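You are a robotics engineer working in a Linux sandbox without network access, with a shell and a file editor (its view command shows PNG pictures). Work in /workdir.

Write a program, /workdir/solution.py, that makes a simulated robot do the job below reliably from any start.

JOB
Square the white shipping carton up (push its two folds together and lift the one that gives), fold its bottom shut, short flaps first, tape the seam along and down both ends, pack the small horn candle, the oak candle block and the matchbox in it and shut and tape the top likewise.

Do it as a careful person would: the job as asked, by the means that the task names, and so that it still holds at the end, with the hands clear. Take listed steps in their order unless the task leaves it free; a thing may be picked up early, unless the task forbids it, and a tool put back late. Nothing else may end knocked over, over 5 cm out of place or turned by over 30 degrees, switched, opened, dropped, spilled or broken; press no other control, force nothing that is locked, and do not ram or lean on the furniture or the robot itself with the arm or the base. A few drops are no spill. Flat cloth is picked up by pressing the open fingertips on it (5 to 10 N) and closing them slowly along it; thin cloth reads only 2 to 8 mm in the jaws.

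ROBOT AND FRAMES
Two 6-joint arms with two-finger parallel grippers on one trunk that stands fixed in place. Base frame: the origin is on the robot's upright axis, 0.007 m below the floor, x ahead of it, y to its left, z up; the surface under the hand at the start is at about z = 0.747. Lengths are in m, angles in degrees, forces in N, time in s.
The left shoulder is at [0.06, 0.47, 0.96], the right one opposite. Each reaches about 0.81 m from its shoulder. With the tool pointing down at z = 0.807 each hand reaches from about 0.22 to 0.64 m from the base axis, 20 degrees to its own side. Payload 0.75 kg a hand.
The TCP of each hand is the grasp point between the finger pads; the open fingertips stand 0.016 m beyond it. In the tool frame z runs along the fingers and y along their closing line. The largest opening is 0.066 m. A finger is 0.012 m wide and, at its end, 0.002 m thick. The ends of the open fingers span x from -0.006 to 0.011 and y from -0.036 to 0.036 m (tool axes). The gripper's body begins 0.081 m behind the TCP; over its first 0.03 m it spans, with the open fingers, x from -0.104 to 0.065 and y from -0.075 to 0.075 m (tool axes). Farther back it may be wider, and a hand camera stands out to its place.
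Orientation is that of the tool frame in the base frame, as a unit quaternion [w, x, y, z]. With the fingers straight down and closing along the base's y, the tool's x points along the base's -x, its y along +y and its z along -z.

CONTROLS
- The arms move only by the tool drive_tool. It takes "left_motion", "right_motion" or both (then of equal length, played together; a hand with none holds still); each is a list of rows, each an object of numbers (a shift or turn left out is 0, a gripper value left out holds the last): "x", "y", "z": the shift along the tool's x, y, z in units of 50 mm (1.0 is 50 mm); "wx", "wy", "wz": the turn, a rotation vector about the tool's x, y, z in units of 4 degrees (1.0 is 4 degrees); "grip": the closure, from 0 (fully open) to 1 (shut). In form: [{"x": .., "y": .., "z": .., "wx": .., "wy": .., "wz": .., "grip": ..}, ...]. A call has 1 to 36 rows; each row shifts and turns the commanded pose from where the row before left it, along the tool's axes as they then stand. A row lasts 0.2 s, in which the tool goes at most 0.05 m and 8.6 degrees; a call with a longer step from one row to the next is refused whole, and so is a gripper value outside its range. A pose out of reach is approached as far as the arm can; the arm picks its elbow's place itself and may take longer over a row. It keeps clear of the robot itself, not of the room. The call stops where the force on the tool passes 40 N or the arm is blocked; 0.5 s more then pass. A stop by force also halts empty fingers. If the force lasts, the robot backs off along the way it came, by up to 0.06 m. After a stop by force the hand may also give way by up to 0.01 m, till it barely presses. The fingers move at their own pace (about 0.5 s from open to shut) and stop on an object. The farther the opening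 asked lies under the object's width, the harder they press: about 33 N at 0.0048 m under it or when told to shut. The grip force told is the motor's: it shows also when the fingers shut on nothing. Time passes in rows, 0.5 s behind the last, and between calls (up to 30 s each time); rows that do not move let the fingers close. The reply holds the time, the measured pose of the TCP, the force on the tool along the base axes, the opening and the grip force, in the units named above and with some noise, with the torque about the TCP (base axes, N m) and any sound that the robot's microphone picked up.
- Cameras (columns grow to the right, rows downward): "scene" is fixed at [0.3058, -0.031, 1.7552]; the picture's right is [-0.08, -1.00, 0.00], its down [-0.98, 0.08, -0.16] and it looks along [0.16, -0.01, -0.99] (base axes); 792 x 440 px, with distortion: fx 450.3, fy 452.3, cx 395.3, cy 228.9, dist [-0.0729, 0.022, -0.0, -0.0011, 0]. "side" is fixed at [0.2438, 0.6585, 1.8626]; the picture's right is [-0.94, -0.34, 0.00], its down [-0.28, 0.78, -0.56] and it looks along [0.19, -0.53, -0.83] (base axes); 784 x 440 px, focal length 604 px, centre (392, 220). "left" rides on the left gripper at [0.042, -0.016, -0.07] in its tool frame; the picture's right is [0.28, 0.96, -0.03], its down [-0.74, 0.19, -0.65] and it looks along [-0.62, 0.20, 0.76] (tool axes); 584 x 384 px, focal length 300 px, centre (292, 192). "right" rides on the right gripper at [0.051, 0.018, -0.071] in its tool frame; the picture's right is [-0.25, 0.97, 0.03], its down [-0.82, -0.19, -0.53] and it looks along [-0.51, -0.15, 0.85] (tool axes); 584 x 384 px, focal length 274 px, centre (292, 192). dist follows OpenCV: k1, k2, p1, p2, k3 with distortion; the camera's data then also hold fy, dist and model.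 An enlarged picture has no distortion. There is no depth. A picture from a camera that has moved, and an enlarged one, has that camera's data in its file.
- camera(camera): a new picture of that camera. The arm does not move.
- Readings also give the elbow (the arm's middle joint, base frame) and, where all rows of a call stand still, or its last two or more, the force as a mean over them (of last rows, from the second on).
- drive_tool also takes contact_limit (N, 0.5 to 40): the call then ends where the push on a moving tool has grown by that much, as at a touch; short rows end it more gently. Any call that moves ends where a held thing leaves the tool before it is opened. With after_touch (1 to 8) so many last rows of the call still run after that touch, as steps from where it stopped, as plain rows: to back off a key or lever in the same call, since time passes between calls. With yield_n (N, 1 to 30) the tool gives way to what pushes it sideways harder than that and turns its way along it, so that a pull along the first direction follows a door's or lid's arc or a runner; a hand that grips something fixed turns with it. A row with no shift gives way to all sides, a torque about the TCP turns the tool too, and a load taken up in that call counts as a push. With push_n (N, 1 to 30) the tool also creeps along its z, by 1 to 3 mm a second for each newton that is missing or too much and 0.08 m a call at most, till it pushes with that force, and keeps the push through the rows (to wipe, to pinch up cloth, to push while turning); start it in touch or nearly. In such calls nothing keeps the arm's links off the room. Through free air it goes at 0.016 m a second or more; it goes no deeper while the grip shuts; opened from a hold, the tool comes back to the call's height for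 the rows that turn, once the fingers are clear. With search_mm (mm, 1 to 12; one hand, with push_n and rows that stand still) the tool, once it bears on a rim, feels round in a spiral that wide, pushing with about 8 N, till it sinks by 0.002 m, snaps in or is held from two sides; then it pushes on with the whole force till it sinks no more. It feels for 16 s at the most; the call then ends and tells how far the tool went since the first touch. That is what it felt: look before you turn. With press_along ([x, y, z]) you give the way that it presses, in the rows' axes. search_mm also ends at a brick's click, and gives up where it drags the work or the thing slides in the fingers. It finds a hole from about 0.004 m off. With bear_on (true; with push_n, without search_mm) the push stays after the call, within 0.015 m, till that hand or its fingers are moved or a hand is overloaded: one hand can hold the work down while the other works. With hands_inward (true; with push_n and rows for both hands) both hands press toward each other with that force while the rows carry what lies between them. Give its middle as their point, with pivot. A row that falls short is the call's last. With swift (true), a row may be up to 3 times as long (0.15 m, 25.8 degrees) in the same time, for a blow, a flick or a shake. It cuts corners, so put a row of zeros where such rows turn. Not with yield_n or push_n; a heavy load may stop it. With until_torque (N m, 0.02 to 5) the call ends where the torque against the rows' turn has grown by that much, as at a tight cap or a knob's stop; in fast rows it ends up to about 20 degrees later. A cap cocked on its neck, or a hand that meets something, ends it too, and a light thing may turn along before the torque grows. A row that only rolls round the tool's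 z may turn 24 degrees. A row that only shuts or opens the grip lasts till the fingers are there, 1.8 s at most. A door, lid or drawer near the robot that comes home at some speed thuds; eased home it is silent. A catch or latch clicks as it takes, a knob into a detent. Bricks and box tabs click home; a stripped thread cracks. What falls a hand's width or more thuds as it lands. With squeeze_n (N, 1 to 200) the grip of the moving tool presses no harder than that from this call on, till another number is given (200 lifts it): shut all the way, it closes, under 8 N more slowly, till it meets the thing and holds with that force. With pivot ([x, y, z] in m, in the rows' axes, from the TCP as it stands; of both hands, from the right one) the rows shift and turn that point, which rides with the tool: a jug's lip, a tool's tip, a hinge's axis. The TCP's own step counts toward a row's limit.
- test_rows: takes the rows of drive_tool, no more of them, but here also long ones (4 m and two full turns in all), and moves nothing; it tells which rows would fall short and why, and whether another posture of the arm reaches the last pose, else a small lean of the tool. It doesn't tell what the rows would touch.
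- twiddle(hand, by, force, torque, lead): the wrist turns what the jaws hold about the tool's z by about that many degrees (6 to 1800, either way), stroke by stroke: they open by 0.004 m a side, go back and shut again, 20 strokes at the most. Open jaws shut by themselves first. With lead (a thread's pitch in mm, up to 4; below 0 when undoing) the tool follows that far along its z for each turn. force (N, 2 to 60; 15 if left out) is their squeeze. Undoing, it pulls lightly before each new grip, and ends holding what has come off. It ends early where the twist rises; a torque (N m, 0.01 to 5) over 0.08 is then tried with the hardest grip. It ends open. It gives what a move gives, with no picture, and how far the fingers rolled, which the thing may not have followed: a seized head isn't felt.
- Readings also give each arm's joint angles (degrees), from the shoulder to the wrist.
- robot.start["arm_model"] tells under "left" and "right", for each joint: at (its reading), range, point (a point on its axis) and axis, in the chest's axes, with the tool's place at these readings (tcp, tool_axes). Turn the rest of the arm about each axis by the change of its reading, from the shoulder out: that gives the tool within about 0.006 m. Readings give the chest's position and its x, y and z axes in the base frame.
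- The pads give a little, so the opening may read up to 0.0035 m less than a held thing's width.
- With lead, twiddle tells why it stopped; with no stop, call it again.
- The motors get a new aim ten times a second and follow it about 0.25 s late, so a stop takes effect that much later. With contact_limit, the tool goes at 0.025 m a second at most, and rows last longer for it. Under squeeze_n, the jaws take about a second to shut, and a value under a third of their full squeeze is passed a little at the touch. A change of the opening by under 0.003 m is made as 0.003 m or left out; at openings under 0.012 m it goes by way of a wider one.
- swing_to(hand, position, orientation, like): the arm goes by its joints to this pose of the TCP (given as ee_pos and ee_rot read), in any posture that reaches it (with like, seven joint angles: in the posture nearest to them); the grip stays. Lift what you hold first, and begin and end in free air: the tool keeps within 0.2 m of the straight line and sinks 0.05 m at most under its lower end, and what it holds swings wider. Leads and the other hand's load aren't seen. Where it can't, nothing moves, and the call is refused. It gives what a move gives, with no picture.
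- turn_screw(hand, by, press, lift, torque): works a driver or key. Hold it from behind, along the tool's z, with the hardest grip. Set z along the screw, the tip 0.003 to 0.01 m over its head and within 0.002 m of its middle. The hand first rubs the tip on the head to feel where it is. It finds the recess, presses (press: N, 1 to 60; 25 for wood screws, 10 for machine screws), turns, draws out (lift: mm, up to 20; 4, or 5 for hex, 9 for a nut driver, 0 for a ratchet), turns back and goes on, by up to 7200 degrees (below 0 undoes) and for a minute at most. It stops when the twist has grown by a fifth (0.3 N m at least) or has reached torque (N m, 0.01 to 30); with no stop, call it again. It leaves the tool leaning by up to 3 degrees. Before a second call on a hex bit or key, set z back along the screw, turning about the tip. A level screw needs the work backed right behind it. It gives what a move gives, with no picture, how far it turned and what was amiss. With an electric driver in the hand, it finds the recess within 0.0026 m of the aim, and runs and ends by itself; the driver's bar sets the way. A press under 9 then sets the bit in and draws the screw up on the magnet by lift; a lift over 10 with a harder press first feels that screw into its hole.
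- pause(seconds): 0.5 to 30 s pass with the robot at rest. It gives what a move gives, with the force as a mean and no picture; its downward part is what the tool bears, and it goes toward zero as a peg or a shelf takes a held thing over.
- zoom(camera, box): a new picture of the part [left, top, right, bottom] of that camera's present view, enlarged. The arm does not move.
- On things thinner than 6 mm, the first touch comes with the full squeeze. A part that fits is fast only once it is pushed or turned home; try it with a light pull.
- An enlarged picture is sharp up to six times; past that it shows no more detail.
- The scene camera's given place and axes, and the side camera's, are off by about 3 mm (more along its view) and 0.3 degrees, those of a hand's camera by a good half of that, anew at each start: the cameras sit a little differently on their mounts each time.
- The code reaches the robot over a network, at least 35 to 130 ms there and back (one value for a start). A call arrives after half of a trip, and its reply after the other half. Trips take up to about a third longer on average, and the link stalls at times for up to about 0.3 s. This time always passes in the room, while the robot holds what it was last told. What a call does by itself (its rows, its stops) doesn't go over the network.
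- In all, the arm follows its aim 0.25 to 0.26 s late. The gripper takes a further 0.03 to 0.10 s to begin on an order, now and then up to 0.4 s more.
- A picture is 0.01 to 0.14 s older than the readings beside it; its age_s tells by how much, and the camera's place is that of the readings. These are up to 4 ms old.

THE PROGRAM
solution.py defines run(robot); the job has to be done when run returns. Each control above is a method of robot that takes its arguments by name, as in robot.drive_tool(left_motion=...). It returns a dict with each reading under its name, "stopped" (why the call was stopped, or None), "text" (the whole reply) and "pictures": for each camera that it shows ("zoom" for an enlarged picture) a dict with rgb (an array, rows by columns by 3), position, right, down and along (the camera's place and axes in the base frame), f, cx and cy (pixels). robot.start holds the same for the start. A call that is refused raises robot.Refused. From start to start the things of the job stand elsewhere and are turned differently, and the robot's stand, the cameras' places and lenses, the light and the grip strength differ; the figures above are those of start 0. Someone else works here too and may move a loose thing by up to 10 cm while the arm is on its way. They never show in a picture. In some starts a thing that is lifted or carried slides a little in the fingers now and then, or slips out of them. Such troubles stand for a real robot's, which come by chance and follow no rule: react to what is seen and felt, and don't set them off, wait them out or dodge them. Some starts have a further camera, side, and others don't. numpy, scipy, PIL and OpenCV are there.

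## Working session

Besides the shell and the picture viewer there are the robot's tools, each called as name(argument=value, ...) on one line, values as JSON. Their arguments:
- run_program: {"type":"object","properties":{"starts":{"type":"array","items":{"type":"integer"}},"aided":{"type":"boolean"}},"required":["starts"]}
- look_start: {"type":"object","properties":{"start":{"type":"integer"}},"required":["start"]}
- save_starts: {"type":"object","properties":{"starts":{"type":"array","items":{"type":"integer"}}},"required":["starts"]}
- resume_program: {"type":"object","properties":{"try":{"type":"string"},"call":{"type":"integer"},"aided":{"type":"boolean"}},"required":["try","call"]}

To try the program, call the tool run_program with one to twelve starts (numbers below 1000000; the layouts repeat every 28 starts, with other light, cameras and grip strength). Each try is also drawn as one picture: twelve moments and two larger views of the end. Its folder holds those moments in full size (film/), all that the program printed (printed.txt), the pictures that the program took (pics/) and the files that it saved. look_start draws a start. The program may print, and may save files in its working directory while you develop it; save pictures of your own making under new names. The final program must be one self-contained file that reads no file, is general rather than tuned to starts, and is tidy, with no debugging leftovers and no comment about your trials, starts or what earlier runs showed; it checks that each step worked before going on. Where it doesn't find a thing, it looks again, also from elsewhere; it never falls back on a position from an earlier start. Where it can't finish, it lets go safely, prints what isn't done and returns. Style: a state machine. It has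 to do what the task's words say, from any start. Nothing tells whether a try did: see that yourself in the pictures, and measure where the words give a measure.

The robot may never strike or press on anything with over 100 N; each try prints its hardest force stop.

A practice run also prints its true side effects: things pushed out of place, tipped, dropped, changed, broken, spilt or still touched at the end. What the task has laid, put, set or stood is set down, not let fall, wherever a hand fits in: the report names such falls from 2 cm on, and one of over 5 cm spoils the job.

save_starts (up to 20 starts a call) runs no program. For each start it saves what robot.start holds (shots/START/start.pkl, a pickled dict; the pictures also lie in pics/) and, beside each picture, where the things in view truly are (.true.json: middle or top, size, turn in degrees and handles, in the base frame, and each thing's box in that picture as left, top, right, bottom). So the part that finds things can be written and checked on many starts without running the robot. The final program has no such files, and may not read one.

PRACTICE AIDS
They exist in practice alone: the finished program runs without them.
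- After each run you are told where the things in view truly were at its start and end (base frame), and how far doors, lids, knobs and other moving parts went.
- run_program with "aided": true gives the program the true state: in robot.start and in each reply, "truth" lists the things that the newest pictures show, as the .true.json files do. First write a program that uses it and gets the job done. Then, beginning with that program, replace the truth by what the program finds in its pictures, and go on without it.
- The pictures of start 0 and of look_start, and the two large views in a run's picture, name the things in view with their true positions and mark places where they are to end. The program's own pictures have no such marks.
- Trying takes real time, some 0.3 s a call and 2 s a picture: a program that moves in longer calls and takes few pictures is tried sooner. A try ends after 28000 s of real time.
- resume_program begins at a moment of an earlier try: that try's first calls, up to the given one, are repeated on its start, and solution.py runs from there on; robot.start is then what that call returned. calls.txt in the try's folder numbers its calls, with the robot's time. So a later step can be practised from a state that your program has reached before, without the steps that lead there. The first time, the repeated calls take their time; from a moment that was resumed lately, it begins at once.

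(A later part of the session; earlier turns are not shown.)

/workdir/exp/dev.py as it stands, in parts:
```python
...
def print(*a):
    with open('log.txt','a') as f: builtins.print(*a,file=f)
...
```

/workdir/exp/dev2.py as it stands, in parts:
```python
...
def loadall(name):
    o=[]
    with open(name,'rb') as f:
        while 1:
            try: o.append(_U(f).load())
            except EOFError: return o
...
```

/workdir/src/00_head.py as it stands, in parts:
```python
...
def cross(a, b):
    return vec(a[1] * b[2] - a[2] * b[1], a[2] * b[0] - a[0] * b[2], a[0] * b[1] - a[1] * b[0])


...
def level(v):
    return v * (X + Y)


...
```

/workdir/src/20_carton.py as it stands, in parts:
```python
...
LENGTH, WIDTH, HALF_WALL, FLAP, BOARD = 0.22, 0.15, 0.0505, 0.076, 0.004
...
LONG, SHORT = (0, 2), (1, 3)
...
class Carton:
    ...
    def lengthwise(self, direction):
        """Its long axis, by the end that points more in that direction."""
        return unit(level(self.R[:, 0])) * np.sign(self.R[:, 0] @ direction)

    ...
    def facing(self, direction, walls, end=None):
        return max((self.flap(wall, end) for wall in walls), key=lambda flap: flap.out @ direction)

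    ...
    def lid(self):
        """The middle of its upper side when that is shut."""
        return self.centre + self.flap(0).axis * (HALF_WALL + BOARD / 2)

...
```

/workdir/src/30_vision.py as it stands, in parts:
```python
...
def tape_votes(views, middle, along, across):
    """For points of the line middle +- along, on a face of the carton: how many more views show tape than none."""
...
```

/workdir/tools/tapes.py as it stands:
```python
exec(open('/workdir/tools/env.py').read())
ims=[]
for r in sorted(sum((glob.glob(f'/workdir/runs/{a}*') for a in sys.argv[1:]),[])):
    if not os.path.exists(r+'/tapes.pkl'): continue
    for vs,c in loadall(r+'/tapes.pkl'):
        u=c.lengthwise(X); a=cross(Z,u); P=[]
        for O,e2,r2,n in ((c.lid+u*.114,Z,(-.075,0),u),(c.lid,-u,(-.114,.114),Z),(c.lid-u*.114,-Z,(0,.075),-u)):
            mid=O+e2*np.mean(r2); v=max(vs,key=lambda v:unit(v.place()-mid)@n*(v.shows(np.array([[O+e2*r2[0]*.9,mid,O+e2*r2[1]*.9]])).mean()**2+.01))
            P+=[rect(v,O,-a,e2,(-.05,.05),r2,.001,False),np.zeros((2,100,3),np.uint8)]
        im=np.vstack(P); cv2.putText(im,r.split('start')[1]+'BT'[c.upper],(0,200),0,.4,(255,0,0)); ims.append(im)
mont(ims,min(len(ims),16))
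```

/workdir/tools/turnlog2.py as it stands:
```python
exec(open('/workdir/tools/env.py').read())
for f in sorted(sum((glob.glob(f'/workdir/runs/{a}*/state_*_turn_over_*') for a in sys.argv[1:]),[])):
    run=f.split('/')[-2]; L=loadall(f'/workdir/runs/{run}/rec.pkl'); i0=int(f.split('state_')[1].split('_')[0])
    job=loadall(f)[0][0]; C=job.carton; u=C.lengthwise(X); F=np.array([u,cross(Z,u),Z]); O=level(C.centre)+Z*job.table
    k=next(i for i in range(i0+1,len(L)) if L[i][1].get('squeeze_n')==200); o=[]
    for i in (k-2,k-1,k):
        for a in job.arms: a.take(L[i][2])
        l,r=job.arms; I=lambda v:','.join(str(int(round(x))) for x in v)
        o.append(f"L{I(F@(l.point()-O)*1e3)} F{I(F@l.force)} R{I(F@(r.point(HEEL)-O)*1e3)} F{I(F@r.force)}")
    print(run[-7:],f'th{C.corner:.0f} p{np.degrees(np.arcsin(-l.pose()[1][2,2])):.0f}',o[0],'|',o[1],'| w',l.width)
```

run_program(starts=[210,212,214,215,216,217,178], aided=true)

```text
start 210: the program ran to its end; ended at 1188 s after 726 calls; force stops 0; side effects: none; picture: runs/065_start210/film.png
truly, at the start (base frame, m): white shipping carton middle [0.407, -0.069, 0.735], turned -106.0 degrees; small horn candle middle [0.333, 0.117, 0.747], turned 116.0 degrees; white shipping carton inside top [0.364, -0.057, 0.812], turned -106.0 degrees; oak candle block middle [0.453, 0.102, 0.751], turned -85.0 degrees; matchbox middle [0.573, 0.04, 0.745], turned -84.0 degrees; white shipping carton back wall middle [0.364, -0.213, 0.744], turned to 178.0 degrees (shut 90.0, open 0.0); white shipping carton back top flap middle [0.45, -0.238, 0.744], turned to 0.0 degrees (shut 90.0, open 0.0); white shipping carton back bottom flap middle [0.279, -0.188, 0.744], turned to 0.0 degrees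 (shut 90.0, open 0.0); white shipping carton left wall middle [0.417, -0.036, 0.742], turned to 2.0 degrees (shut 90.0, open 0.0); white shipping carton front top flap middle [0.492, -0.094, 0.735], turned to 0.0 degrees (shut 90.0, open 0.0); white shipping carton front bottom flap middle [0.322, -0.044, 0.735], turned to 0.0 degrees (shut 90.0, open 0.0); white shipping carton left top flap middle [0.498, -0.06, 0.742], turned to 0.0 degrees (shut 90.0, open 0.0); white shipping carton left bottom flap middle [0.335, -0.012, 0.742], turned to 0.0 degrees (shut 90.0, open 0.0); folded blue t-shirt middle [0.39, 0.306, 0.765], turned -89.0 degrees; folded blue t-shirt middle [0.4, 0.31, 0.743], turned -92.0 degrees; red tape gun middle [0.433, -0.463, 0.762], turned 49.0 degrees
truly, at the end (base frame, m): white shipping carton middle [0.452, -0.03, 0.786], turned -40.0 degrees; small horn candle middle [0.37, -0.087, 0.752], turned 47.0 degrees; white shipping carton inside top [0.403, -0.088, 0.741], turned -40.0 degrees; oak candle block middle [0.416, -0.054, 0.756], turned -129.0 degrees; matchbox middle [0.479, -0.1, 0.752], turned -40.0 degrees; red tape gun middle [0.435, -0.462, 0.762], turned 50.0 degrees; folded blue t-shirt middle [0.39, 0.306, 0.765], turned -89.0 degrees; folded blue t-shirt middle [0.4, 0.31, 0.743], turned -92.0 degrees; white shipping carton right top flap middle [0.461, -0.139, 0.832], turned to 90.3 degrees (shut 90.0, open 0.0); white shipping carton back top flap middle [0.383, -0.122, 0.836], turned to 90.2 degrees (shut 90.0, open 0.0); white shipping carton back wall middle [0.358, -0.151, 0.786], turned to 92.6 degrees (shut 90.0, open 0.0); white shipping carton right wall middle [0.491, -0.163, 0.786], turned to 87.4 degrees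 (shut 90.0, open 0.0); blue t-shirt middle [0.667, 0.294, 0.765], its own corners (two of the hem, then the upper outer ends) [[0.746, 0.298, 0.735], [0.674, 0.29, 0.735], [0.618, 0.393, 0.735], [0.721, 0.217, 0.735]], the middle of its top edge [0.583, 0.317, 0.738], 20% lying open; white shipping carton front top flap middle [0.428, -0.059, 0.836], turned to 90.3 degrees (shut 90.0, open 0.0); white shipping carton back bottom flap middle [0.383, -0.122, 0.735], turned to 90.0 degrees (shut 90.0, open 0.0); white shipping carton left top flap middle [0.35, -0.042, 0.833], turned to 90.0 degrees (shut 90.0, open 0.0)
truly, parts that move: white shipping carton back wall turns from 90 (shut) to 0 (open) degrees: 178 at the start, 45 to 178 on the way, 92.6 at the end; white shipping carton back top flap turns from 90 (shut) to 0 (open) degrees: 0 at the start, -41.3 to 90.3 on the way, 90.2 at the end; white shipping carton back bottom flap turns from 90 (shut) to 0 (open) degrees: 0 at the start, -7.4 to 90.3 on the way, 90 at the end; white shipping carton left wall turns from 90 (shut) to 0 (open) degrees: 2 at the start, 2 to 135 on the way, 87.4 at the end; white shipping carton front top flap turns from 90 (shut) to 0 (open) degrees: 0 at the start, -40 to 90.3 on the way, 90.3 at the end; white shipping carton front bottom flap turns from 90 (shut) to 0 (open) degrees: 0 at the start, -1.1 to 90.3 on the way, 90 at the end; white shipping carton left top flap turns from 90 (shut) to 0 (open) degrees: 0 at the start, -42.9 to 142.4 on the way, 90 at the end; white shipping carton left bottom flap turns from 90 (shut) to 0 (open) degrees: 0 at the start, -0.5 to 149 on the way, 89.7 at the end
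The carton is packed, shut and taped.

start 212: the program ran to its end; ended at 1137 s after 704 calls; force stops 0; side effects: none; picture: runs/065_start212/film.png
truly, at the start (base frame, m): white shipping carton middle [0.413, -0.041, 0.749], turned -86.0 degrees; small horn candle middle [0.347, 0.204, 0.761], turned 101.0 degrees; white shipping carton inside top [0.369, -0.044, 0.826], turned -86.0 degrees; oak candle block middle [0.468, 0.191, 0.767], turned 91.0 degrees; matchbox middle [0.601, 0.223, 0.758], turned -92.0 degrees; white shipping carton left bottom flap middle [0.326, -0.012, 0.756], turned to 0.0 degrees (shut 90.0, open 0.0); white shipping carton front bottom flap middle [0.325, -0.047, 0.749], turned to 0.0 degrees (shut 90.0, open 0.0); white shipping carton left wall middle [0.411, -0.006, 0.756], turned to 2.0 degrees (shut 90.0, open 0.0); white shipping carton back bottom flap middle [0.334, -0.197, 0.759], turned to 0.0 degrees (shut 90.0, open 0.0); white shipping carton back wall middle [0.423, -0.191, 0.759], turned to 178.0 degrees (shut 90.0, open 0.0); folded blue t-shirt middle [0.406, 0.388, 0.779], turned -87.0 degrees; white shipping carton left top flap middle [0.496, -0.001, 0.756], turned to 0.0 degrees (shut 90.0, open 0.0); white shipping carton front top flap middle [0.502, -0.036, 0.749], turned to 0.0 degrees (shut 90.0, open 0.0); white shipping carton back top flap middle [0.512, -0.185, 0.759], turned to 0.0 degrees (shut 90.0, open 0.0); folded blue t-shirt middle [0.416, 0.392, 0.758], turned -90.0 degrees; red tape gun middle [0.469, -0.413, 0.777], turned 24.0 degrees
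truly, at the end (base frame, m): white shipping carton middle [0.449, -0.025, 0.8], turned -40.0 degrees; small horn candle middle [0.362, -0.079, 0.766], turned 49.0 degrees; white shipping carton inside top [0.399, -0.084, 0.755], turned -40.0 degrees; oak candle block middle [0.412, -0.054, 0.772], turned 51.0 degrees; matchbox middle [0.469, -0.095, 0.765], turned -37.0 degrees; folded blue t-shirt middle [0.406, 0.388, 0.779], turned -87.0 degrees; red tape gun middle [0.472, -0.413, 0.777], turned 26.0 degrees; folded blue t-shirt middle [0.416, 0.392, 0.758], turned -90.0 degrees; white shipping carton right top flap middle [0.457, -0.135, 0.846], turned to 90.9 degrees (shut 90.0, open 0.0); white shipping carton back top flap middle [0.379, -0.118, 0.851], turned to 90.3 degrees (shut 90.0, open 0.0); white shipping carton back wall middle [0.355, -0.147, 0.8], turned to 92.6 degrees (shut 90.0, open 0.0); white shipping carton right wall middle [0.487, -0.158, 0.8], turned to 87.4 degrees (shut 90.0, open 0.0); blue t-shirt middle [0.684, 0.385, 0.779], its own corners (two of the hem, then the upper outer ends) [[0.763, 0.391, 0.749], [0.691, 0.381, 0.749], [0.632, 0.482, 0.749], [0.74, 0.309, 0.749]], the middle of its top edge [0.599, 0.405, 0.753], 20% lying open; white shipping carton front top flap middle [0.424, -0.055, 0.851], turned to 90.3 degrees (shut 90.0, open 0.0); white shipping carton back bottom flap middle [0.379, -0.118, 0.749], turned to 90.0 degrees (shut 90.0, open 0.0); white shipping carton left top flap middle [0.346, -0.038, 0.846], turned to 91.6 degrees (shut 90.0, open 0.0)
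truly, parts that move: white shipping carton left bottom flap turns from 90 (shut) to 0 (open) degrees: 0 at the start, -5.9 to 149.1 on the way, 89.7 at the end; white shipping carton front bottom flap turns from 90 (shut) to 0 (open) degrees: 0 at the start, -4.4 to 90.3 on the way, 90 at the end; white shipping carton left wall turns from 90 (shut) to 0 (open) degrees: 2 at the start, 2 to 135 on the way, 87.4 at the end; white shipping carton back bottom flap turns from 90 (shut) to 0 (open) degrees: 0 at the start, -6.6 to 90.3 on the way, 90 at the end; white shipping carton back wall turns from 90 (shut) to 0 (open) degrees: 178 at the start, 45 to 178 on the way, 92.6 at the end; white shipping carton left top flap turns from 90 (shut) to 0 (open) degrees: 0 at the start, -43 to 147.6 on the way, 91.6 at the end; white shipping carton front top flap turns from 90 (shut) to 0 (open) degrees: 0 at the start, -40.4 to 90.4 on the way, 90.3 at the end; white shipping carton back top flap turns from 90 (shut) to 0 (open) degrees: 0 at the start, -41.8 to 90.3 on the way, 90.3 at the end
The carton is packed, shut and taped.

start 214: the program ran to its end; ended at 1175 s after 718 calls; force stops 0; side effects: none; picture: runs/065_start214/film.png
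truly, at the start (base frame, m): white shipping carton middle [0.438, -0.034, 0.736], turned -93.0 degrees; small horn candle middle [0.381, 0.151, 0.747], turned 123.0 degrees; white shipping carton inside top [0.393, -0.031, 0.813], turned -93.0 degrees; oak candle block middle [0.538, 0.172, 0.752], turned 32.0 degrees; matchbox middle [0.648, 0.156, 0.745], turned 55.0 degrees; white shipping carton back bottom flap middle [0.341, -0.178, 0.745], turned to 0.0 degrees (shut 90.0, open 0.0); folded blue t-shirt middle [0.434, 0.355, 0.766], turned -86.0 degrees; white shipping carton left bottom flap middle [0.355, 0.006, 0.743], turned to 0.0 degrees (shut 90.0, open 0.0); white shipping carton back wall middle [0.43, -0.183, 0.745], turned to 178.0 degrees (shut 90.0, open 0.0); white shipping carton left wall middle [0.44, 0.002, 0.743], turned to 2.0 degrees (shut 90.0, open 0.0); white shipping carton front bottom flap middle [0.349, -0.029, 0.736], turned to 0.0 degrees (shut 90.0, open 0.0); folded blue t-shirt middle [0.444, 0.36, 0.744], turned -89.0 degrees; white shipping carton left top flap middle [0.524, -0.003, 0.743], turned to 0.0 degrees (shut 90.0, open 0.0); white shipping carton back top flap middle [0.518, -0.188, 0.745], turned to 0.0 degrees (shut 90.0, open 0.0); white shipping carton front top flap middle [0.526, -0.038, 0.736], turned to 0.0 degrees (shut 90.0, open 0.0); red tape gun middle [0.467, -0.401, 0.763], turned 52.0 degrees
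truly, at the end (base frame, m): white shipping carton middle [0.449, -0.028, 0.787], turned -41.0 degrees; small horn candle middle [0.371, -0.087, 0.753], turned 51.0 degrees; white shipping carton inside top [0.399, -0.087, 0.742], turned -41.0 degrees; oak candle block middle [0.412, -0.053, 0.757], turned -39.0 degrees; matchbox middle [0.472, -0.096, 0.752], turned -40.0 degrees; folded blue t-shirt middle [0.434, 0.355, 0.766], turned -86.0 degrees; red tape gun middle [0.469, -0.4, 0.763], turned 51.0 degrees; folded blue t-shirt middle [0.444, 0.36, 0.744], turned -89.0 degrees; white shipping carton right top flap middle [0.457, -0.138, 0.833], turned to 90.4 degrees (shut 90.0, open 0.0); white shipping carton back top flap middle [0.379, -0.12, 0.837], turned to 90.3 degrees (shut 90.0, open 0.0); white shipping carton right wall middle [0.487, -0.162, 0.787], turned to 87.4 degrees (shut 90.0, open 0.0); white shipping carton back wall middle [0.354, -0.149, 0.787], turned to 92.6 degrees (shut 90.0, open 0.0); white shipping carton front top flap middle [0.425, -0.057, 0.837], turned to 90.3 degrees (shut 90.0, open 0.0); white shipping carton back bottom flap middle [0.379, -0.12, 0.736], turned to 90.0 degrees (shut 90.0, open 0.0); blue t-shirt middle [0.711, 0.357, 0.766], its own corners (two of the hem, then the upper outer ends) [[0.79, 0.365, 0.736], [0.718, 0.354, 0.736], [0.658, 0.454, 0.735], [0.769, 0.283, 0.735]], the middle of its top edge [0.627, 0.376, 0.739], 20% lying open; white shipping carton left top flap middle [0.347, -0.04, 0.833], turned to 91.5 degrees (shut 90.0, open 0.0)
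truly, parts that move: white shipping carton back bottom flap turns from 90 (shut) to 0 (open) degrees: 0 at the start, -7.4 to 90.3 on the way, 90 at the end; white shipping carton left bottom flap turns from 90 (shut) to 0 (open) degrees: 0 at the start, -0.7 to 148.6 on the way, 89.7 at the end; white shipping carton back wall turns from 90 (shut) to 0 (open) degrees: 178 at the start, 45 to 178 on the way, 92.6 at the end; white shipping carton left wall turns from 90 (shut) to 0 (open) degrees: 2 at the start, 2 to 135 on the way, 87.4 at the end; white shipping carton front bottom flap turns from 90 (shut) to 0 (open) degrees: 0 at the start, -1.2 to 90.3 on the way, 90 at the end; white shipping carton left top flap turns from 90 (shut) to 0 (open) degrees: 0 at the start, -43.6 to 148.6 on the way, 91.5 at the end; white shipping carton back top flap turns from 90 (shut) to 0 (open) degrees: 0 at the start, -42.7 to 90.4 on the way, 90.3 at the end; white shipping carton front top flap turns from 90 (shut) to 0 (open) degrees: 0 at the start, -40.9 to 90.4 on the way, 90.3 at the end
The carton is packed, shut and taped.

start 215: the program ran to its end; ended at 1426 s after 846 calls; force stops 0; side effects: none; picture: runs/065_start215/film.png
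truly, at the start (base frame, m): white shipping carton middle [0.473, -0.065, 0.738], turned -78.0 degrees; small horn candle middle [0.449, 0.12, 0.751], turned 92.0 degrees; white shipping carton inside top [0.43, -0.075, 0.815], turned -78.0 degrees; oak candle block middle [0.573, 0.132, 0.754], turned -87.0 degrees; matchbox middle [0.661, 0.121, 0.748], turned 54.0 degrees; white shipping carton front bottom flap middle [0.386, -0.084, 0.738], turned to 0.0 degrees (shut 90.0, open 0.0); white shipping carton left bottom flap middle [0.383, -0.049, 0.745], turned to 0.0 degrees (shut 90.0, open 0.0); folded blue t-shirt middle [0.509, 0.308, 0.768], turned -95.0 degrees; white shipping carton back bottom flap middle [0.418, -0.231, 0.747], turned to 0.0 degrees (shut 90.0, open 0.0); folded blue t-shirt middle [0.519, 0.311, 0.746], turned -97.0 degrees; white shipping carton left wall middle [0.466, -0.031, 0.745], turned to 2.0 degrees (shut 90.0, open 0.0); white shipping carton back wall middle [0.505, -0.212, 0.747], turned to 178.0 degrees (shut 90.0, open 0.0); white shipping carton left top flap middle [0.549, -0.013, 0.745], turned to 0.0 degrees (shut 90.0, open 0.0); white shipping carton front top flap middle [0.56, -0.046, 0.738], turned to 0.0 degrees (shut 90.0, open 0.0); white shipping carton back top flap middle [0.592, -0.193, 0.747], turned to 0.0 degrees (shut 90.0, open 0.0)
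truly, at the end (base frame, m): white shipping carton middle [0.455, -0.025, 0.789], turned -40.0 degrees; small horn candle middle [0.375, -0.085, 0.756], turned 44.0 degrees; white shipping carton inside top [0.406, -0.083, 0.744], turned -40.0 degrees; oak candle block middle [0.422, -0.048, 0.759], turned -128.0 degrees; matchbox middle [0.476, -0.095, 0.755], turned -40.0 degrees; folded blue t-shirt middle [0.509, 0.308, 0.768], turned -95.0 degrees; red tape gun middle [0.512, -0.494, 0.765], turned 7.0 degrees; folded blue t-shirt middle [0.519, 0.311, 0.746], turned -97.0 degrees; white shipping carton right top flap middle [0.464, -0.134, 0.836], turned to 90.0 degrees (shut 90.0, open 0.0); white shipping carton back top flap middle [0.386, -0.117, 0.839], turned to 90.3 degrees (shut 90.0, open 0.0); white shipping carton back wall middle [0.361, -0.146, 0.789], turned to 92.5 degrees (shut 90.0, open 0.0); white shipping carton right wall middle [0.494, -0.157, 0.789], turned to 87.5 degrees (shut 90.0, open 0.0); white shipping carton front top flap middle [0.43, -0.054, 0.839], turned to 90.3 degrees (shut 90.0, open 0.0); white shipping carton back bottom flap middle [0.386, -0.117, 0.738], turned to 90.0 degrees (shut 90.0, open 0.0); white shipping carton left top flap middle [0.353, -0.037, 0.836], turned to 90.2 degrees (shut 90.0, open 0.0); white shipping carton front bottom flap middle [0.43, -0.054, 0.738], turned to 90.0 degrees (shut 90.0, open 0.0)
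truly, parts that move: white shipping carton front bottom flap turns from 90 (shut) to 0 (open) degrees: 0 at the start, -0.1 to 90.3 on the way, 90 at the end; white shipping carton left bottom flap turns from 90 (shut) to 0 (open) degrees: 0 at the start, -0.1 to 148.7 on the way, 89.7 at the end; white shipping carton back bottom flap turns from 90 (shut) to 0 (open) degrees: 0 at the start, -7 to 90.3 on the way, 90 at the end; white shipping carton left wall turns from 90 (shut) to 0 (open) degrees: 2 at the start, 2 to 135 on the way, 87.5 at the end; white shipping carton back wall turns from 90 (shut) to 0 (open) degrees: 178 at the start, 45 to 178 on the way, 92.5 at the end; white shipping carton left top flap turns from 90 (shut) to 0 (open) degrees: 0 at the start, -43.9 to 148.2 on the way, 90.2 at the end; white shipping carton front top flap turns from 90 (shut) to 0 (open) degrees: 0 at the start, -42.1 to 90.3 on the way, 90.3 at the end; white shipping carton back top flap turns from 90 (shut) to 0 (open) degrees: 0 at the start, -42.5 to 90.3 on the way, 90.3 at the end
The carton is packed, shut and taped.

start 216: the program ran to its end; ended at 1206 s after 720 calls; force stops 0; side effects: none; picture: runs/065_start216/film.png
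truly, at the start (base frame, m): white shipping carton middle [0.408, -0.061, 0.732], turned -98.0 degrees; small horn candle middle [0.331, 0.153, 0.745], turned 111.0 degrees; white shipping carton inside top [0.364, -0.055, 0.809], turned -98.0 degrees; oak candle block middle [0.475, 0.133, 0.749], turned -149.0 degrees; matchbox middle [0.614, 0.172, 0.741], turned -145.0 degrees; white shipping carton left bottom flap middle [0.329, -0.014, 0.739], turned to 0.0 degrees (shut 90.0, open 0.0); folded blue t-shirt middle [0.403, 0.336, 0.761], turned -94.0 degrees; white shipping carton back bottom flap middle [0.299, -0.197, 0.741], turned to 0.0 degrees (shut 90.0, open 0.0); white shipping carton left wall middle [0.413, -0.026, 0.739], turned to 2.0 degrees (shut 90.0, open 0.0); white shipping carton front bottom flap middle [0.32, -0.048, 0.732], turned to 0.0 degrees (shut 90.0, open 0.0); folded blue t-shirt middle [0.413, 0.34, 0.74], turned -96.0 degrees; white shipping carton back wall middle [0.387, -0.21, 0.741], turned to 178.0 degrees (shut 90.0, open 0.0); white shipping carton left top flap middle [0.497, -0.039, 0.739], turned to 0.0 degrees (shut 90.0, open 0.0); white shipping carton front top flap middle [0.496, -0.074, 0.732], turned to 0.0 degrees (shut 90.0, open 0.0); white shipping carton back top flap middle [0.475, -0.222, 0.741], turned to 0.0 degrees (shut 90.0, open 0.0)
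truly, at the end (base frame, m): white shipping carton middle [0.462, -0.026, 0.783], turned -41.0 degrees; small horn candle middle [0.379, -0.085, 0.757], turned 54.0 degrees; white shipping carton inside top [0.411, -0.084, 0.738], turned -41.0 degrees; oak candle block middle [0.428, -0.056, 0.755], turned 140.0 degrees; matchbox middle [0.487, -0.094, 0.749], turned 140.0 degrees; red tape gun middle [0.373, -0.43, 0.759], turned -38.0 degrees; folded blue t-shirt middle [0.403, 0.336, 0.761], turned -94.0 degrees; folded blue t-shirt middle [0.413, 0.34, 0.74], turned -96.0 degrees; white shipping carton right top flap middle [0.469, -0.135, 0.829], turned to 90.2 degrees (shut 90.0, open 0.0); white shipping carton back top flap middle [0.391, -0.117, 0.833], turned to 90.3 degrees (shut 90.0, open 0.0); white shipping carton back wall middle [0.366, -0.146, 0.783], turned to 92.6 degrees (shut 90.0, open 0.0); white shipping carton right wall middle [0.498, -0.159, 0.783], turned to 87.4 degrees (shut 90.0, open 0.0); blue t-shirt middle [0.678, 0.303, 0.762], its own corners (two of the hem, then the upper outer ends) [[0.757, 0.301, 0.732], [0.684, 0.298, 0.732], [0.637, 0.405, 0.731], [0.726, 0.222, 0.731]], the middle of its top edge [0.596, 0.332, 0.735], 20% lying open; white shipping carton front top flap middle [0.437, -0.055, 0.833], turned to 90.3 degrees (shut 90.0, open 0.0); white shipping carton back bottom flap middle [0.391, -0.117, 0.732], turned to 90.0 degrees (shut 90.0, open 0.0); white shipping carton left top flap middle [0.359, -0.036, 0.829], turned to 90.3 degrees (shut 90.0, open 0.0)
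truly, parts that move: white shipping carton left bottom flap turns from 90 (shut) to 0 (open) degrees: 0 at the start, -0.7 to 148.6 on the way, 89.7 at the end; white shipping carton back bottom flap turns from 90 (shut) to 0 (open) degrees: 0 at the start, -7 to 90.3 on the way, 90 at the end; white shipping carton left wall turns from 90 (shut) to 0 (open) degrees: 2 at the start, 2 to 135 on the way, 87.4 at the end; white shipping carton front bottom flap turns from 90 (shut) to 0 (open) degrees: 0 at the start, -1 to 90.3 on the way, 90 at the end; white shipping carton back wall turns from 90 (shut) to 0 (open) degrees: 178 at the start, 45 to 178 on the way, 92.6 at the end; white shipping carton left top flap turns from 90 (shut) to 0 (open) degrees: 0 at the start, -42.3 to 148.6 on the way, 90.3 at the end; white shipping carton front top flap turns from 90 (shut) to 0 (open) degrees: 0 at the start, -39.8 to 90.3 on the way, 90.3 at the end; white shipping carton back top flap turns from 90 (shut) to 0 (open) degrees: 0 at the start, -40.8 to 90.3 on the way, 90.3 at the end
The carton is packed, shut and taped.

start 217: the program ran to its end; ended at 1218 s after 728 calls; force stops 0; side effects: none; picture: runs/065_start217/film.png
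truly, at the start (base frame, m): white shipping carton middle [0.42, -0.103, 0.745], turned -71.0 degrees; small horn candle middle [0.335, 0.105, 0.758], turned 115.0 degrees; white shipping carton inside top [0.378, -0.117, 0.822], turned -71.0 degrees; oak candle block middle [0.469, 0.07, 0.761], turned -8.0 degrees; matchbox middle [0.579, 0.126, 0.755], turned -175.0 degrees; white shipping carton back bottom flap middle [0.384, -0.273, 0.754], turned to 0.0 degrees (shut 90.0, open 0.0); white shipping carton back wall middle [0.468, -0.245, 0.754], turned to 178.0 degrees (shut 90.0, open 0.0); white shipping carton right bottom flap middle [0.399, -0.305, 0.748], turned to -0.0 degrees (shut 90.0, open 0.0); white shipping carton back top flap middle [0.552, -0.216, 0.754], turned to 0.0 degrees (shut 90.0, open 0.0); white shipping carton front bottom flap middle [0.336, -0.131, 0.745], turned to 0.0 degrees (shut 90.0, open 0.0); white shipping carton left bottom flap middle [0.328, -0.097, 0.751], turned to 0.0 degrees (shut 90.0, open 0.0); white shipping carton left wall middle [0.409, -0.07, 0.751], turned to 2.0 degrees (shut 90.0, open 0.0); white shipping carton front top flap middle [0.504, -0.074, 0.745], turned to 0.0 degrees (shut 90.0, open 0.0); white shipping carton left top flap middle [0.489, -0.042, 0.751], turned to 0.0 degrees (shut 90.0, open 0.0); red tape gun middle [0.504, -0.489, 0.772], turned -39.0 degrees
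truly, at the end (base frame, m): white shipping carton middle [0.451, -0.028, 0.796], turned -40.0 degrees; small horn candle middle [0.37, -0.088, 0.77], turned 48.0 degrees; matchbox middle [0.47, -0.096, 0.762], turned 140.0 degrees; folded blue t-shirt middle [0.394, 0.293, 0.774], turned -90.0 degrees; folded blue t-shirt middle [0.404, 0.297, 0.753], turned -92.0 degrees; red tape gun middle [0.503, -0.489, 0.772], turned -41.0 degrees; white shipping carton right top flap middle [0.459, -0.137, 0.842], turned to 90.2 degrees (shut 90.0, open 0.0); white shipping carton back top flap middle [0.381, -0.12, 0.846], turned to 90.2 degrees (shut 90.0, open 0.0); white shipping carton back wall middle [0.357, -0.149, 0.796], turned to 92.6 degrees (shut 90.0, open 0.0); white shipping carton right wall middle [0.489, -0.161, 0.796], turned to 87.4 degrees (shut 90.0, open 0.0); blue t-shirt middle [0.67, 0.278, 0.775], its own corners (two of the hem, then the upper outer ends) [[0.75, 0.281, 0.745], [0.677, 0.274, 0.745], [0.623, 0.378, 0.744], [0.724, 0.2, 0.744]], the middle of its top edge [0.587, 0.302, 0.748], 21% lying open; white shipping carton front top flap middle [0.426, -0.057, 0.846], turned to 90.3 degrees (shut 90.0, open 0.0); white shipping carton back bottom flap middle [0.381, -0.12, 0.745], turned to 90.0 degrees (shut 90.0, open 0.0); white shipping carton left top flap middle [0.349, -0.04, 0.842], turned to 90.3 degrees (shut 90.0, open 0.0); white shipping carton front bottom flap middle [0.426, -0.057, 0.745], turned to 90.0 degrees (shut 90.0, open 0.0)
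truly, parts that move: white shipping carton back bottom flap turns from 90 (shut) to 0 (open) degrees: 0 at the start, -6.8 to 90.3 on the way, 90 at the end; white shipping carton back wall turns from 90 (shut) to 0 (open) degrees: 178 at the start, 45 to 178 on the way, 92.6 at the end; white shipping carton right bottom flap turns from 90 (shut) to 0 (open) degrees: -0 at the start, -0.5 to 148.7 on the way, 89.7 at the end; white shipping carton back top flap turns from 90 (shut) to 0 (open) degrees: 0 at the start, -42.6 to 90.3 on the way, 90.2 at the end; white shipping carton front bottom flap turns from 90 (shut) to 0 (open) degrees: 0 at the start, -3.3 to 90.3 on the way, 90 at the end; white shipping carton left bottom flap turns from 90 (shut) to 0 (open) degrees: 0 at the start, -4.2 to 148.7 on the way, 89.7 at the end; white shipping carton left wall turns from 90 (shut) to 0 (open) degrees: 2 at the start, 2 to 135 on the way, 87.4 at the end; white shipping carton front top flap turns from 90 (shut) to 0 (open) degrees: 0 at the start, -41.1 to 90.3 on the way, 90.3 at the end
The carton is packed, shut and taped.

start 178: the program ran to its end; ended at 1334 s after 796 calls; force stops 0; side effects: none; picture: runs/065_start178/film.png
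truly, at the start (base frame, m): white shipping carton middle [0.529, -0.157, 0.744], turned -86.0 degrees; small horn candle middle [0.352, 0.102, 0.756], turned 83.0 degrees; white shipping carton inside top [0.485, -0.161, 0.82], turned -86.0 degrees; oak candle block middle [0.482, 0.048, 0.759], turned -77.0 degrees; matchbox middle [0.575, 0.112, 0.753], turned 56.0 degrees; folded blue t-shirt middle [0.382, 0.287, 0.773], turned -83.0 degrees; folded blue t-shirt middle [0.391, 0.292, 0.752], turned -86.0 degrees; white shipping carton left bottom flap middle [0.442, -0.129, 0.75], turned to 0.0 degrees (shut 90.0, open 0.0); white shipping carton front bottom flap middle [0.441, -0.164, 0.744], turned to 0.0 degrees (shut 90.0, open 0.0); white shipping carton back bottom flap middle [0.452, -0.313, 0.753], turned to 0.0 degrees (shut 90.0, open 0.0); white shipping carton left wall middle [0.527, -0.122, 0.75], turned to 2.0 degrees (shut 90.0, open 0.0); white shipping carton right bottom flap middle [0.459, -0.348, 0.746], turned to -0.0 degrees (shut 90.0, open 0.0); white shipping carton back wall middle [0.541, -0.306, 0.753], turned to 178.0 degrees (shut 90.0, open 0.0); white shipping carton left top flap middle [0.611, -0.115, 0.75], turned to 0.0 degrees (shut 90.0, open 0.0); white shipping carton front top flap middle [0.618, -0.15, 0.744], turned to 0.0 degrees (shut 90.0, open 0.0)
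truly, at the end (base frame, m): white shipping carton middle [0.449, -0.031, 0.794], turned -40.0 degrees; small horn candle middle [0.368, -0.092, 0.761], turned 49.0 degrees; white shipping carton inside top [0.399, -0.09, 0.75], turned -40.0 degrees; oak candle block middle [0.412, -0.055, 0.764], turned -128.0 degrees; matchbox middle [0.467, -0.102, 0.76], turned -41.0 degrees; folded blue t-shirt middle [0.382, 0.287, 0.773], turned -83.0 degrees; folded blue t-shirt middle [0.391, 0.292, 0.752], turned -86.0 degrees; red tape gun middle [0.497, -0.497, 0.771], turned 19.0 degrees; white shipping carton right top flap middle [0.457, -0.141, 0.841], turned to 90.0 degrees (shut 90.0, open 0.0); white shipping carton back top flap middle [0.379, -0.124, 0.845], turned to 90.2 degrees (shut 90.0, open 0.0); white shipping carton back wall middle [0.355, -0.153, 0.794], turned to 92.6 degrees (shut 90.0, open 0.0); white shipping carton right wall middle [0.487, -0.164, 0.794], turned to 87.4 degrees (shut 90.0, open 0.0); blue t-shirt middle [0.658, 0.304, 0.774], its own corners (two of the hem, then the upper outer ends) [[0.737, 0.317, 0.743], [0.666, 0.301, 0.743], [0.6, 0.398, 0.743], [0.72, 0.233, 0.743]], the middle of its top edge [0.573, 0.319, 0.747], 20% lying open; white shipping carton right bottom flap middle [0.457, -0.141, 0.747], turned to 89.7 degrees (shut 90.0, open 0.0); white shipping carton front top flap middle [0.424, -0.061, 0.845], turned to 90.3 degrees (shut 90.0, open 0.0); white shipping carton back bottom flap middle [0.379, -0.124, 0.744], turned to 90.0 degrees (shut 90.0, open 0.0)
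truly, parts that move: white shipping carton left bottom flap turns from 90 (shut) to 0 (open) degrees: 0 at the start, -0.8 to 148.4 on the way, 89.7 at the end; white shipping carton front bottom flap turns from 90 (shut) to 0 (open) degrees: 0 at the start, 0 to 90.3 on the way, 90 at the end; white shipping carton back bottom flap turns from 90 (shut) to 0 (open) degrees: 0 at the start, -7.2 to 90.3 on the way, 90 at the end; white shipping carton left wall turns from 90 (shut) to 0 (open) degrees: 2 at the start, 2 to 135 on the way, 87.4 at the end; white shipping carton right bottom flap turns from 90 (shut) to 0 (open) degrees: -0 at the start, -0.7 to 148.2 on the way, 89.7 at the end; white shipping carton back wall turns from 90 (shut) to 0 (open) degrees: 178 at the start, 45 to 178 on the way, 92.6 at the end; white shipping carton left top flap turns from 90 (shut) to 0 (open) degrees: 0 at the start, -42.4 to 147.7 on the way, 90 at the end; white shipping carton front top flap turns from 90 (shut) to 0 (open) degrees: 0 at the start, -44.6 to 90.3 on the way, 90.3 at the end
The carton is packed, shut and taped.
```

```bash
cd /workdir && cp -r src exp/bak065; for r in runs/065*; do echo $r; grep -E "TROUBLE|POOR|unseen|NOT TAPED|leant|STOPPED|REFUSED|tight|felt|probe|moved" $r/log.txt | cut -c1-200 | head -12; done; python3 tools/tapelog.py $(cd runs; ls -d 065*) | cut -c5-200; python3 tools/turnlog2.py 065; python3 tools/tapes.py 065
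```

```text
runs/065_start178
686 t1150   probe w 0.0235 [[1, -2, 6], [2, 9, -1]] d[ 0 -1  0] r[   0    0 -180] c-0 f[0 0 0 0]
688 t1155   probe w 0.0244 [[1, -5, 8], [1, 12, -4]] d[ 0 -1  0] r[   0    0 -180] c-0 f[0 0 0 0]
690 t1161   probe w 0.0252 [[1, -7, 11], [2, 14, -7]] d[ 0 -1  0] r[   0    0 -180] c-0 f[0 0 0 0]
690 t1161 TROUBLE the tape does not take ['lay']
714 t1202  NOT TAPED
743 t1243   probe w 0.022 [[-1, -1, -2], [-1, -1, -4]] d[ 2 -4  0] r[   1    1 -180] c0 f[0 0 0 0]
runs/065_start210
92 t137   unseen Block
runs/065_start212
63 t98   unseen Block
298 t491   probe w 0.0218 [[-1, -1, -1], [1, -1, -2]] d[-1 -2 -1] r[0 0 0] c0 f[0 0 0 0]
runs/065_start214
695 t1126   probe w 0.0227 [[1, -4, 0], [1, 3, -4]] d[ 0  0 -1] r[0 0 0] c-0 f[0 0 0 2]
697 t1130   probe w 0.0227 [[1, -5, 0], [1, 2, -4]] d[ 0  0 -1] r[0 0 0] c-0 f[0 0 0 2]
699 t1132   probe w 0.0227 [[0, -4, 0], [1, 3, -5]] d[0 0 0] r[0 0 0] c-0 f[0 0 0 2]
runs/065_start215
316 t537   probe w 0.0218 [[0, -2, -2], [1, -1, -2]] d[1 2 1] r[0 0 0] c-0 f[0 0 0 0]
378 t632  NOT TAPED
418 t702   probe w 0.0218 [[-1, -2, -2], [1, -2, -2]] d[ 1 -3  0] r[-1  0  0] c-0 f[0 0 0 0]
653 t1088   unseen Matchbox
runs/065_start216
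344 t592   probe w 0.0235 [[0, -9, 7], [2, 3, -13]] d[ 0 -1  0] r[0 0 0] c-0 f[0 0 0 0]
346 t596   probe w 0.0233 [[2, -7, 6], [3, 4, -9]] d[ 0 -1  0] r[0 0 0] c-0 f[0 0 0 0]
348 t598   probe w 0.0233 [[2, -7, 5], [3, 4, -10]] d[ 0 -1  0] r[0 0 0] c-0 f[0 0 0 0]
695 t1160   probe w 0.0235 [[2, -9, 0], [2, 4, -7]] d[0 0 0] r[0 0 0] c-0 f[0 0 0 0]
697 t1163   probe w 0.0235 [[2, -8, 1], [2, 5, -6]] d[0 0 0] r[0 0 0] c-0 f[0 0 0 0]
699 t1165   probe w 0.0235 [[3, -7, 0], [2, 5, -6]] d[0 0 0] r[0 0 0] c-0 f[0 0 0 0]
runs/065_start217
86 t132   unseen Block
start178 295 21 12:139,-5/48°rr 18:36,23/6°rrr 35:-105,20/-20°rrrr 43:-139,-6/-74°rr 45:-121,110/-45°S
start178 637 0 56:142,-7/48°r 62:38,25/-0°rrr 79:-105,26/-14°rrrr 96:213,455/-137°Sw23.5
start178 728 21 44:139,-6/48°r 50:38,27/-0°rrr 69:-109,27/-14°rrrr 73:-144,-5/-66°rr 75:-123,111/-45°S
start210 308 28 27:138,-7/49°r 33:36,23/-0°rrr 48:-105,22/-20°rrrr 56:-139,-4/-74°rr 58:-119,113/-45°S
start210 653 28 71:140,-8/48°rr 79:37,23/-0°rrr 98:-105,24/-20°rrrr 6:-140,-7/-66°rr 8:-121,110/-45°S
start212 282 27 3:140,-11/49°r 11:37,24/-0°rrr 30:-107,21/-20°rrrr 34:-141,-5/-74°rr 36:-119,111/-45°S
start212 633 27 50:142,-6/48°r 58:36,25/-0°rrr 75:-105,23/-20°rrrr 81:-140,-5/-66°rr 83:-119,112/-45°S
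start214 303 28 21:140,-9/49°r 29:39,23/-0°rrr 46:-109,24/-19°rrrr 54:-142,-6/-74°rr 56:-119,112/-45°S
start214 649 28 67:142,-8/48°rr 73:36,25/-0°rrr 88:-105,25/-20°rrrr 94:-139,-6/-63°rrw22.7 96:-119,109/-45°Sw22.7
start215 301 31 21:137,-10/48°r 29:35,24/-1°r 48:-105,27/-20°Srrrrr 56:-138,-5/-74°rr 58:-118,109/-46°S
start215 402 31 23:143,-9/48°r 29:39,25/-1°rrr 46:-102,20/-20°rrr 52:-143,-5/-74°rr 54:-118,112/-45°S
start215 774 31 89:137,-8/48°rr 97:36,23/-0°rrr 14:-106,24/-20°rrrr 22:-143,-8/-66°rr 24:-121,109/-45°S
start216 293 24 10:140,-9/48°rr 16:38,23/-0°rrr 35:-107,21/-20°rrrrr 43:-141,-7/-74°rw23.5 45:-118,110/-45°Sw23.3
start216 642 24 59:142,-9/48°r 67:34,23/0°rrr 86:-104,25/-14°rrrr 94:-141,-7/-62°rw23.5 96:-119,110/-45°Sw23.5
start217 302 33 18:138,-5/48°r 26:36,24/0°rrr 45:-108,19/-20°rrrr 53:-141,-7/-74°rr 55:-120,109/-45°S
start217 657 33 71:140,-8/48°rr 77:39,22/-0°rrr 96:-107,24/-20°rrrr 4:-141,-7/-66°rSrSr 6:-121,111/-45°S
tart178 th87 p31 L-126,69,30 F-5,1,5 R1,49,193 F0,1,3 | L-90,67,15 F-18,3,9 R2,20,175 F3,-3,15 | w 0.0052
tart210 th88 p31 L-126,65,30 F-6,1,7 R0,51,194 F0,3,4 | L-89,69,15 F-17,4,8 R3,23,177 F4,3,18 | w 0.0051
tart212 th88 p31 L-124,66,33 F1,-1,-8 R0,50,194 F0,16,1 | L-90,70,15 F-24,6,12 R3,20,177 F4,4,20 | w 0.0051
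tart214 th87 p31 L-126,65,30 F-5,1,5 R0,52,194 F0,1,3 | L-86,71,15 F-12,4,6 R6,24,178 F4,6,17 | w 0.0048
tart215 th88 p31 L-125,66,30 F-5,2,6 R1,52,195 F-1,-15,-2 | L-90,69,12 F-19,7,9 R4,23,176 F3,3,18 | w 0.0049
tart216 th87 p31 L-124,68,30 F-7,2,4 R1,49,196 F0,4,-4 | L-91,69,14 F-24,6,12 R9,21,178 F5,5,19 | w 0.004
tart217 th88 p31 L-124,67,30 F-7,3,4 R-1,49,194 F0,5,-3 | L-90,68,14 F-23,5,10 R3,18,176 F5,1,18 | w 0.0049
```

View /workdir/v/a.jpg

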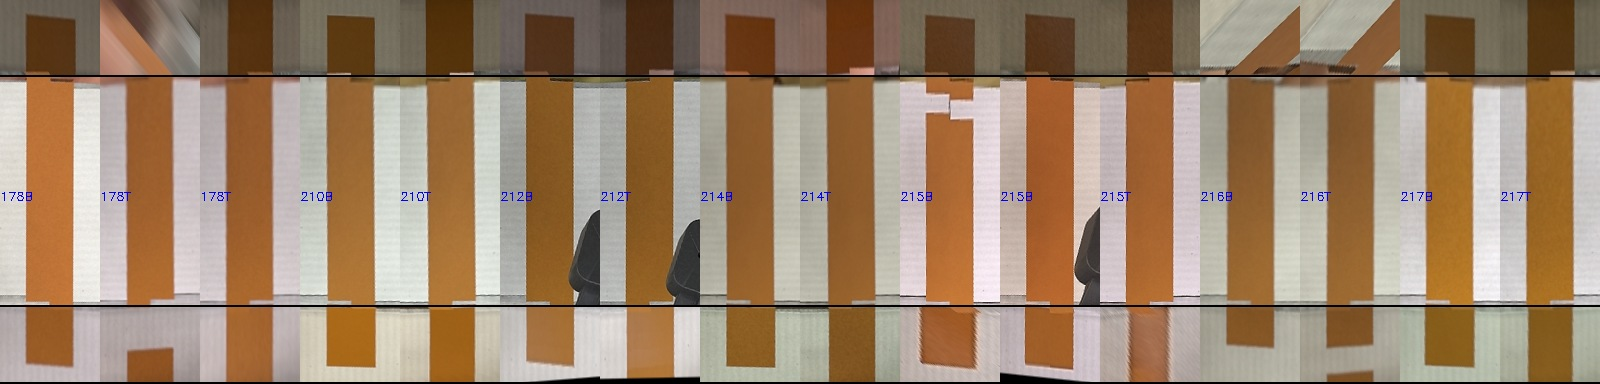

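```bash
cd /workdir && cat > /tmp/t.py <<'E'
exec(open('/workdir/tools/env.py').read())
S=lambda v:''.join('#' if x>0 else '?' if x==0 else '.' for x in v)
n=0
for r in sorted(glob.glob('/workdir/runs/*/tapes.pkl')):
    for vs,c in loadall(r):
        u=c.lengthwise(X); o=[]; n+=1
        for e in (1,-1):
            f=c.facing(u*e,SHORT); tab=level(f.hinge+f.out*BOARD/2)+Z*(c.lid[2]-.031)
            o.append(S(tape_votes(vs,tab,-Z*.02,cross(Z,f.out))))
        if '.' in ''.join(o) or any('#' in x and '?' in x for x in o): print(r.split('/')[-2],'BT'[c.upper],len(vs),*o)
print(n)
E
python3 /tmp/t.py
```

```text
058_start141 T 5 ???????############## #####################
058_start146 T 5 ###############.##### ....#################
062_start178 B 5 ..................... ?????????????????????
062_start179 T 5 ##################### ####............?????
062_start179 T 5 ##################### ####..............???
062_start180 T 5 ##################### ................#####
062_start180 T 5 ##################### ................#####
062_start180 T 5 ##################### #####...........#####
062_start180 T 5 ##################### #####...........#####
065_start178 T 5 ????????????????????? ...............######
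065_start215 T 5 ##################### ###############??????
065_start216 B 5 ????????????????????? ###############......
065_start216 T 5 ????????????????????? ###############......
46
```

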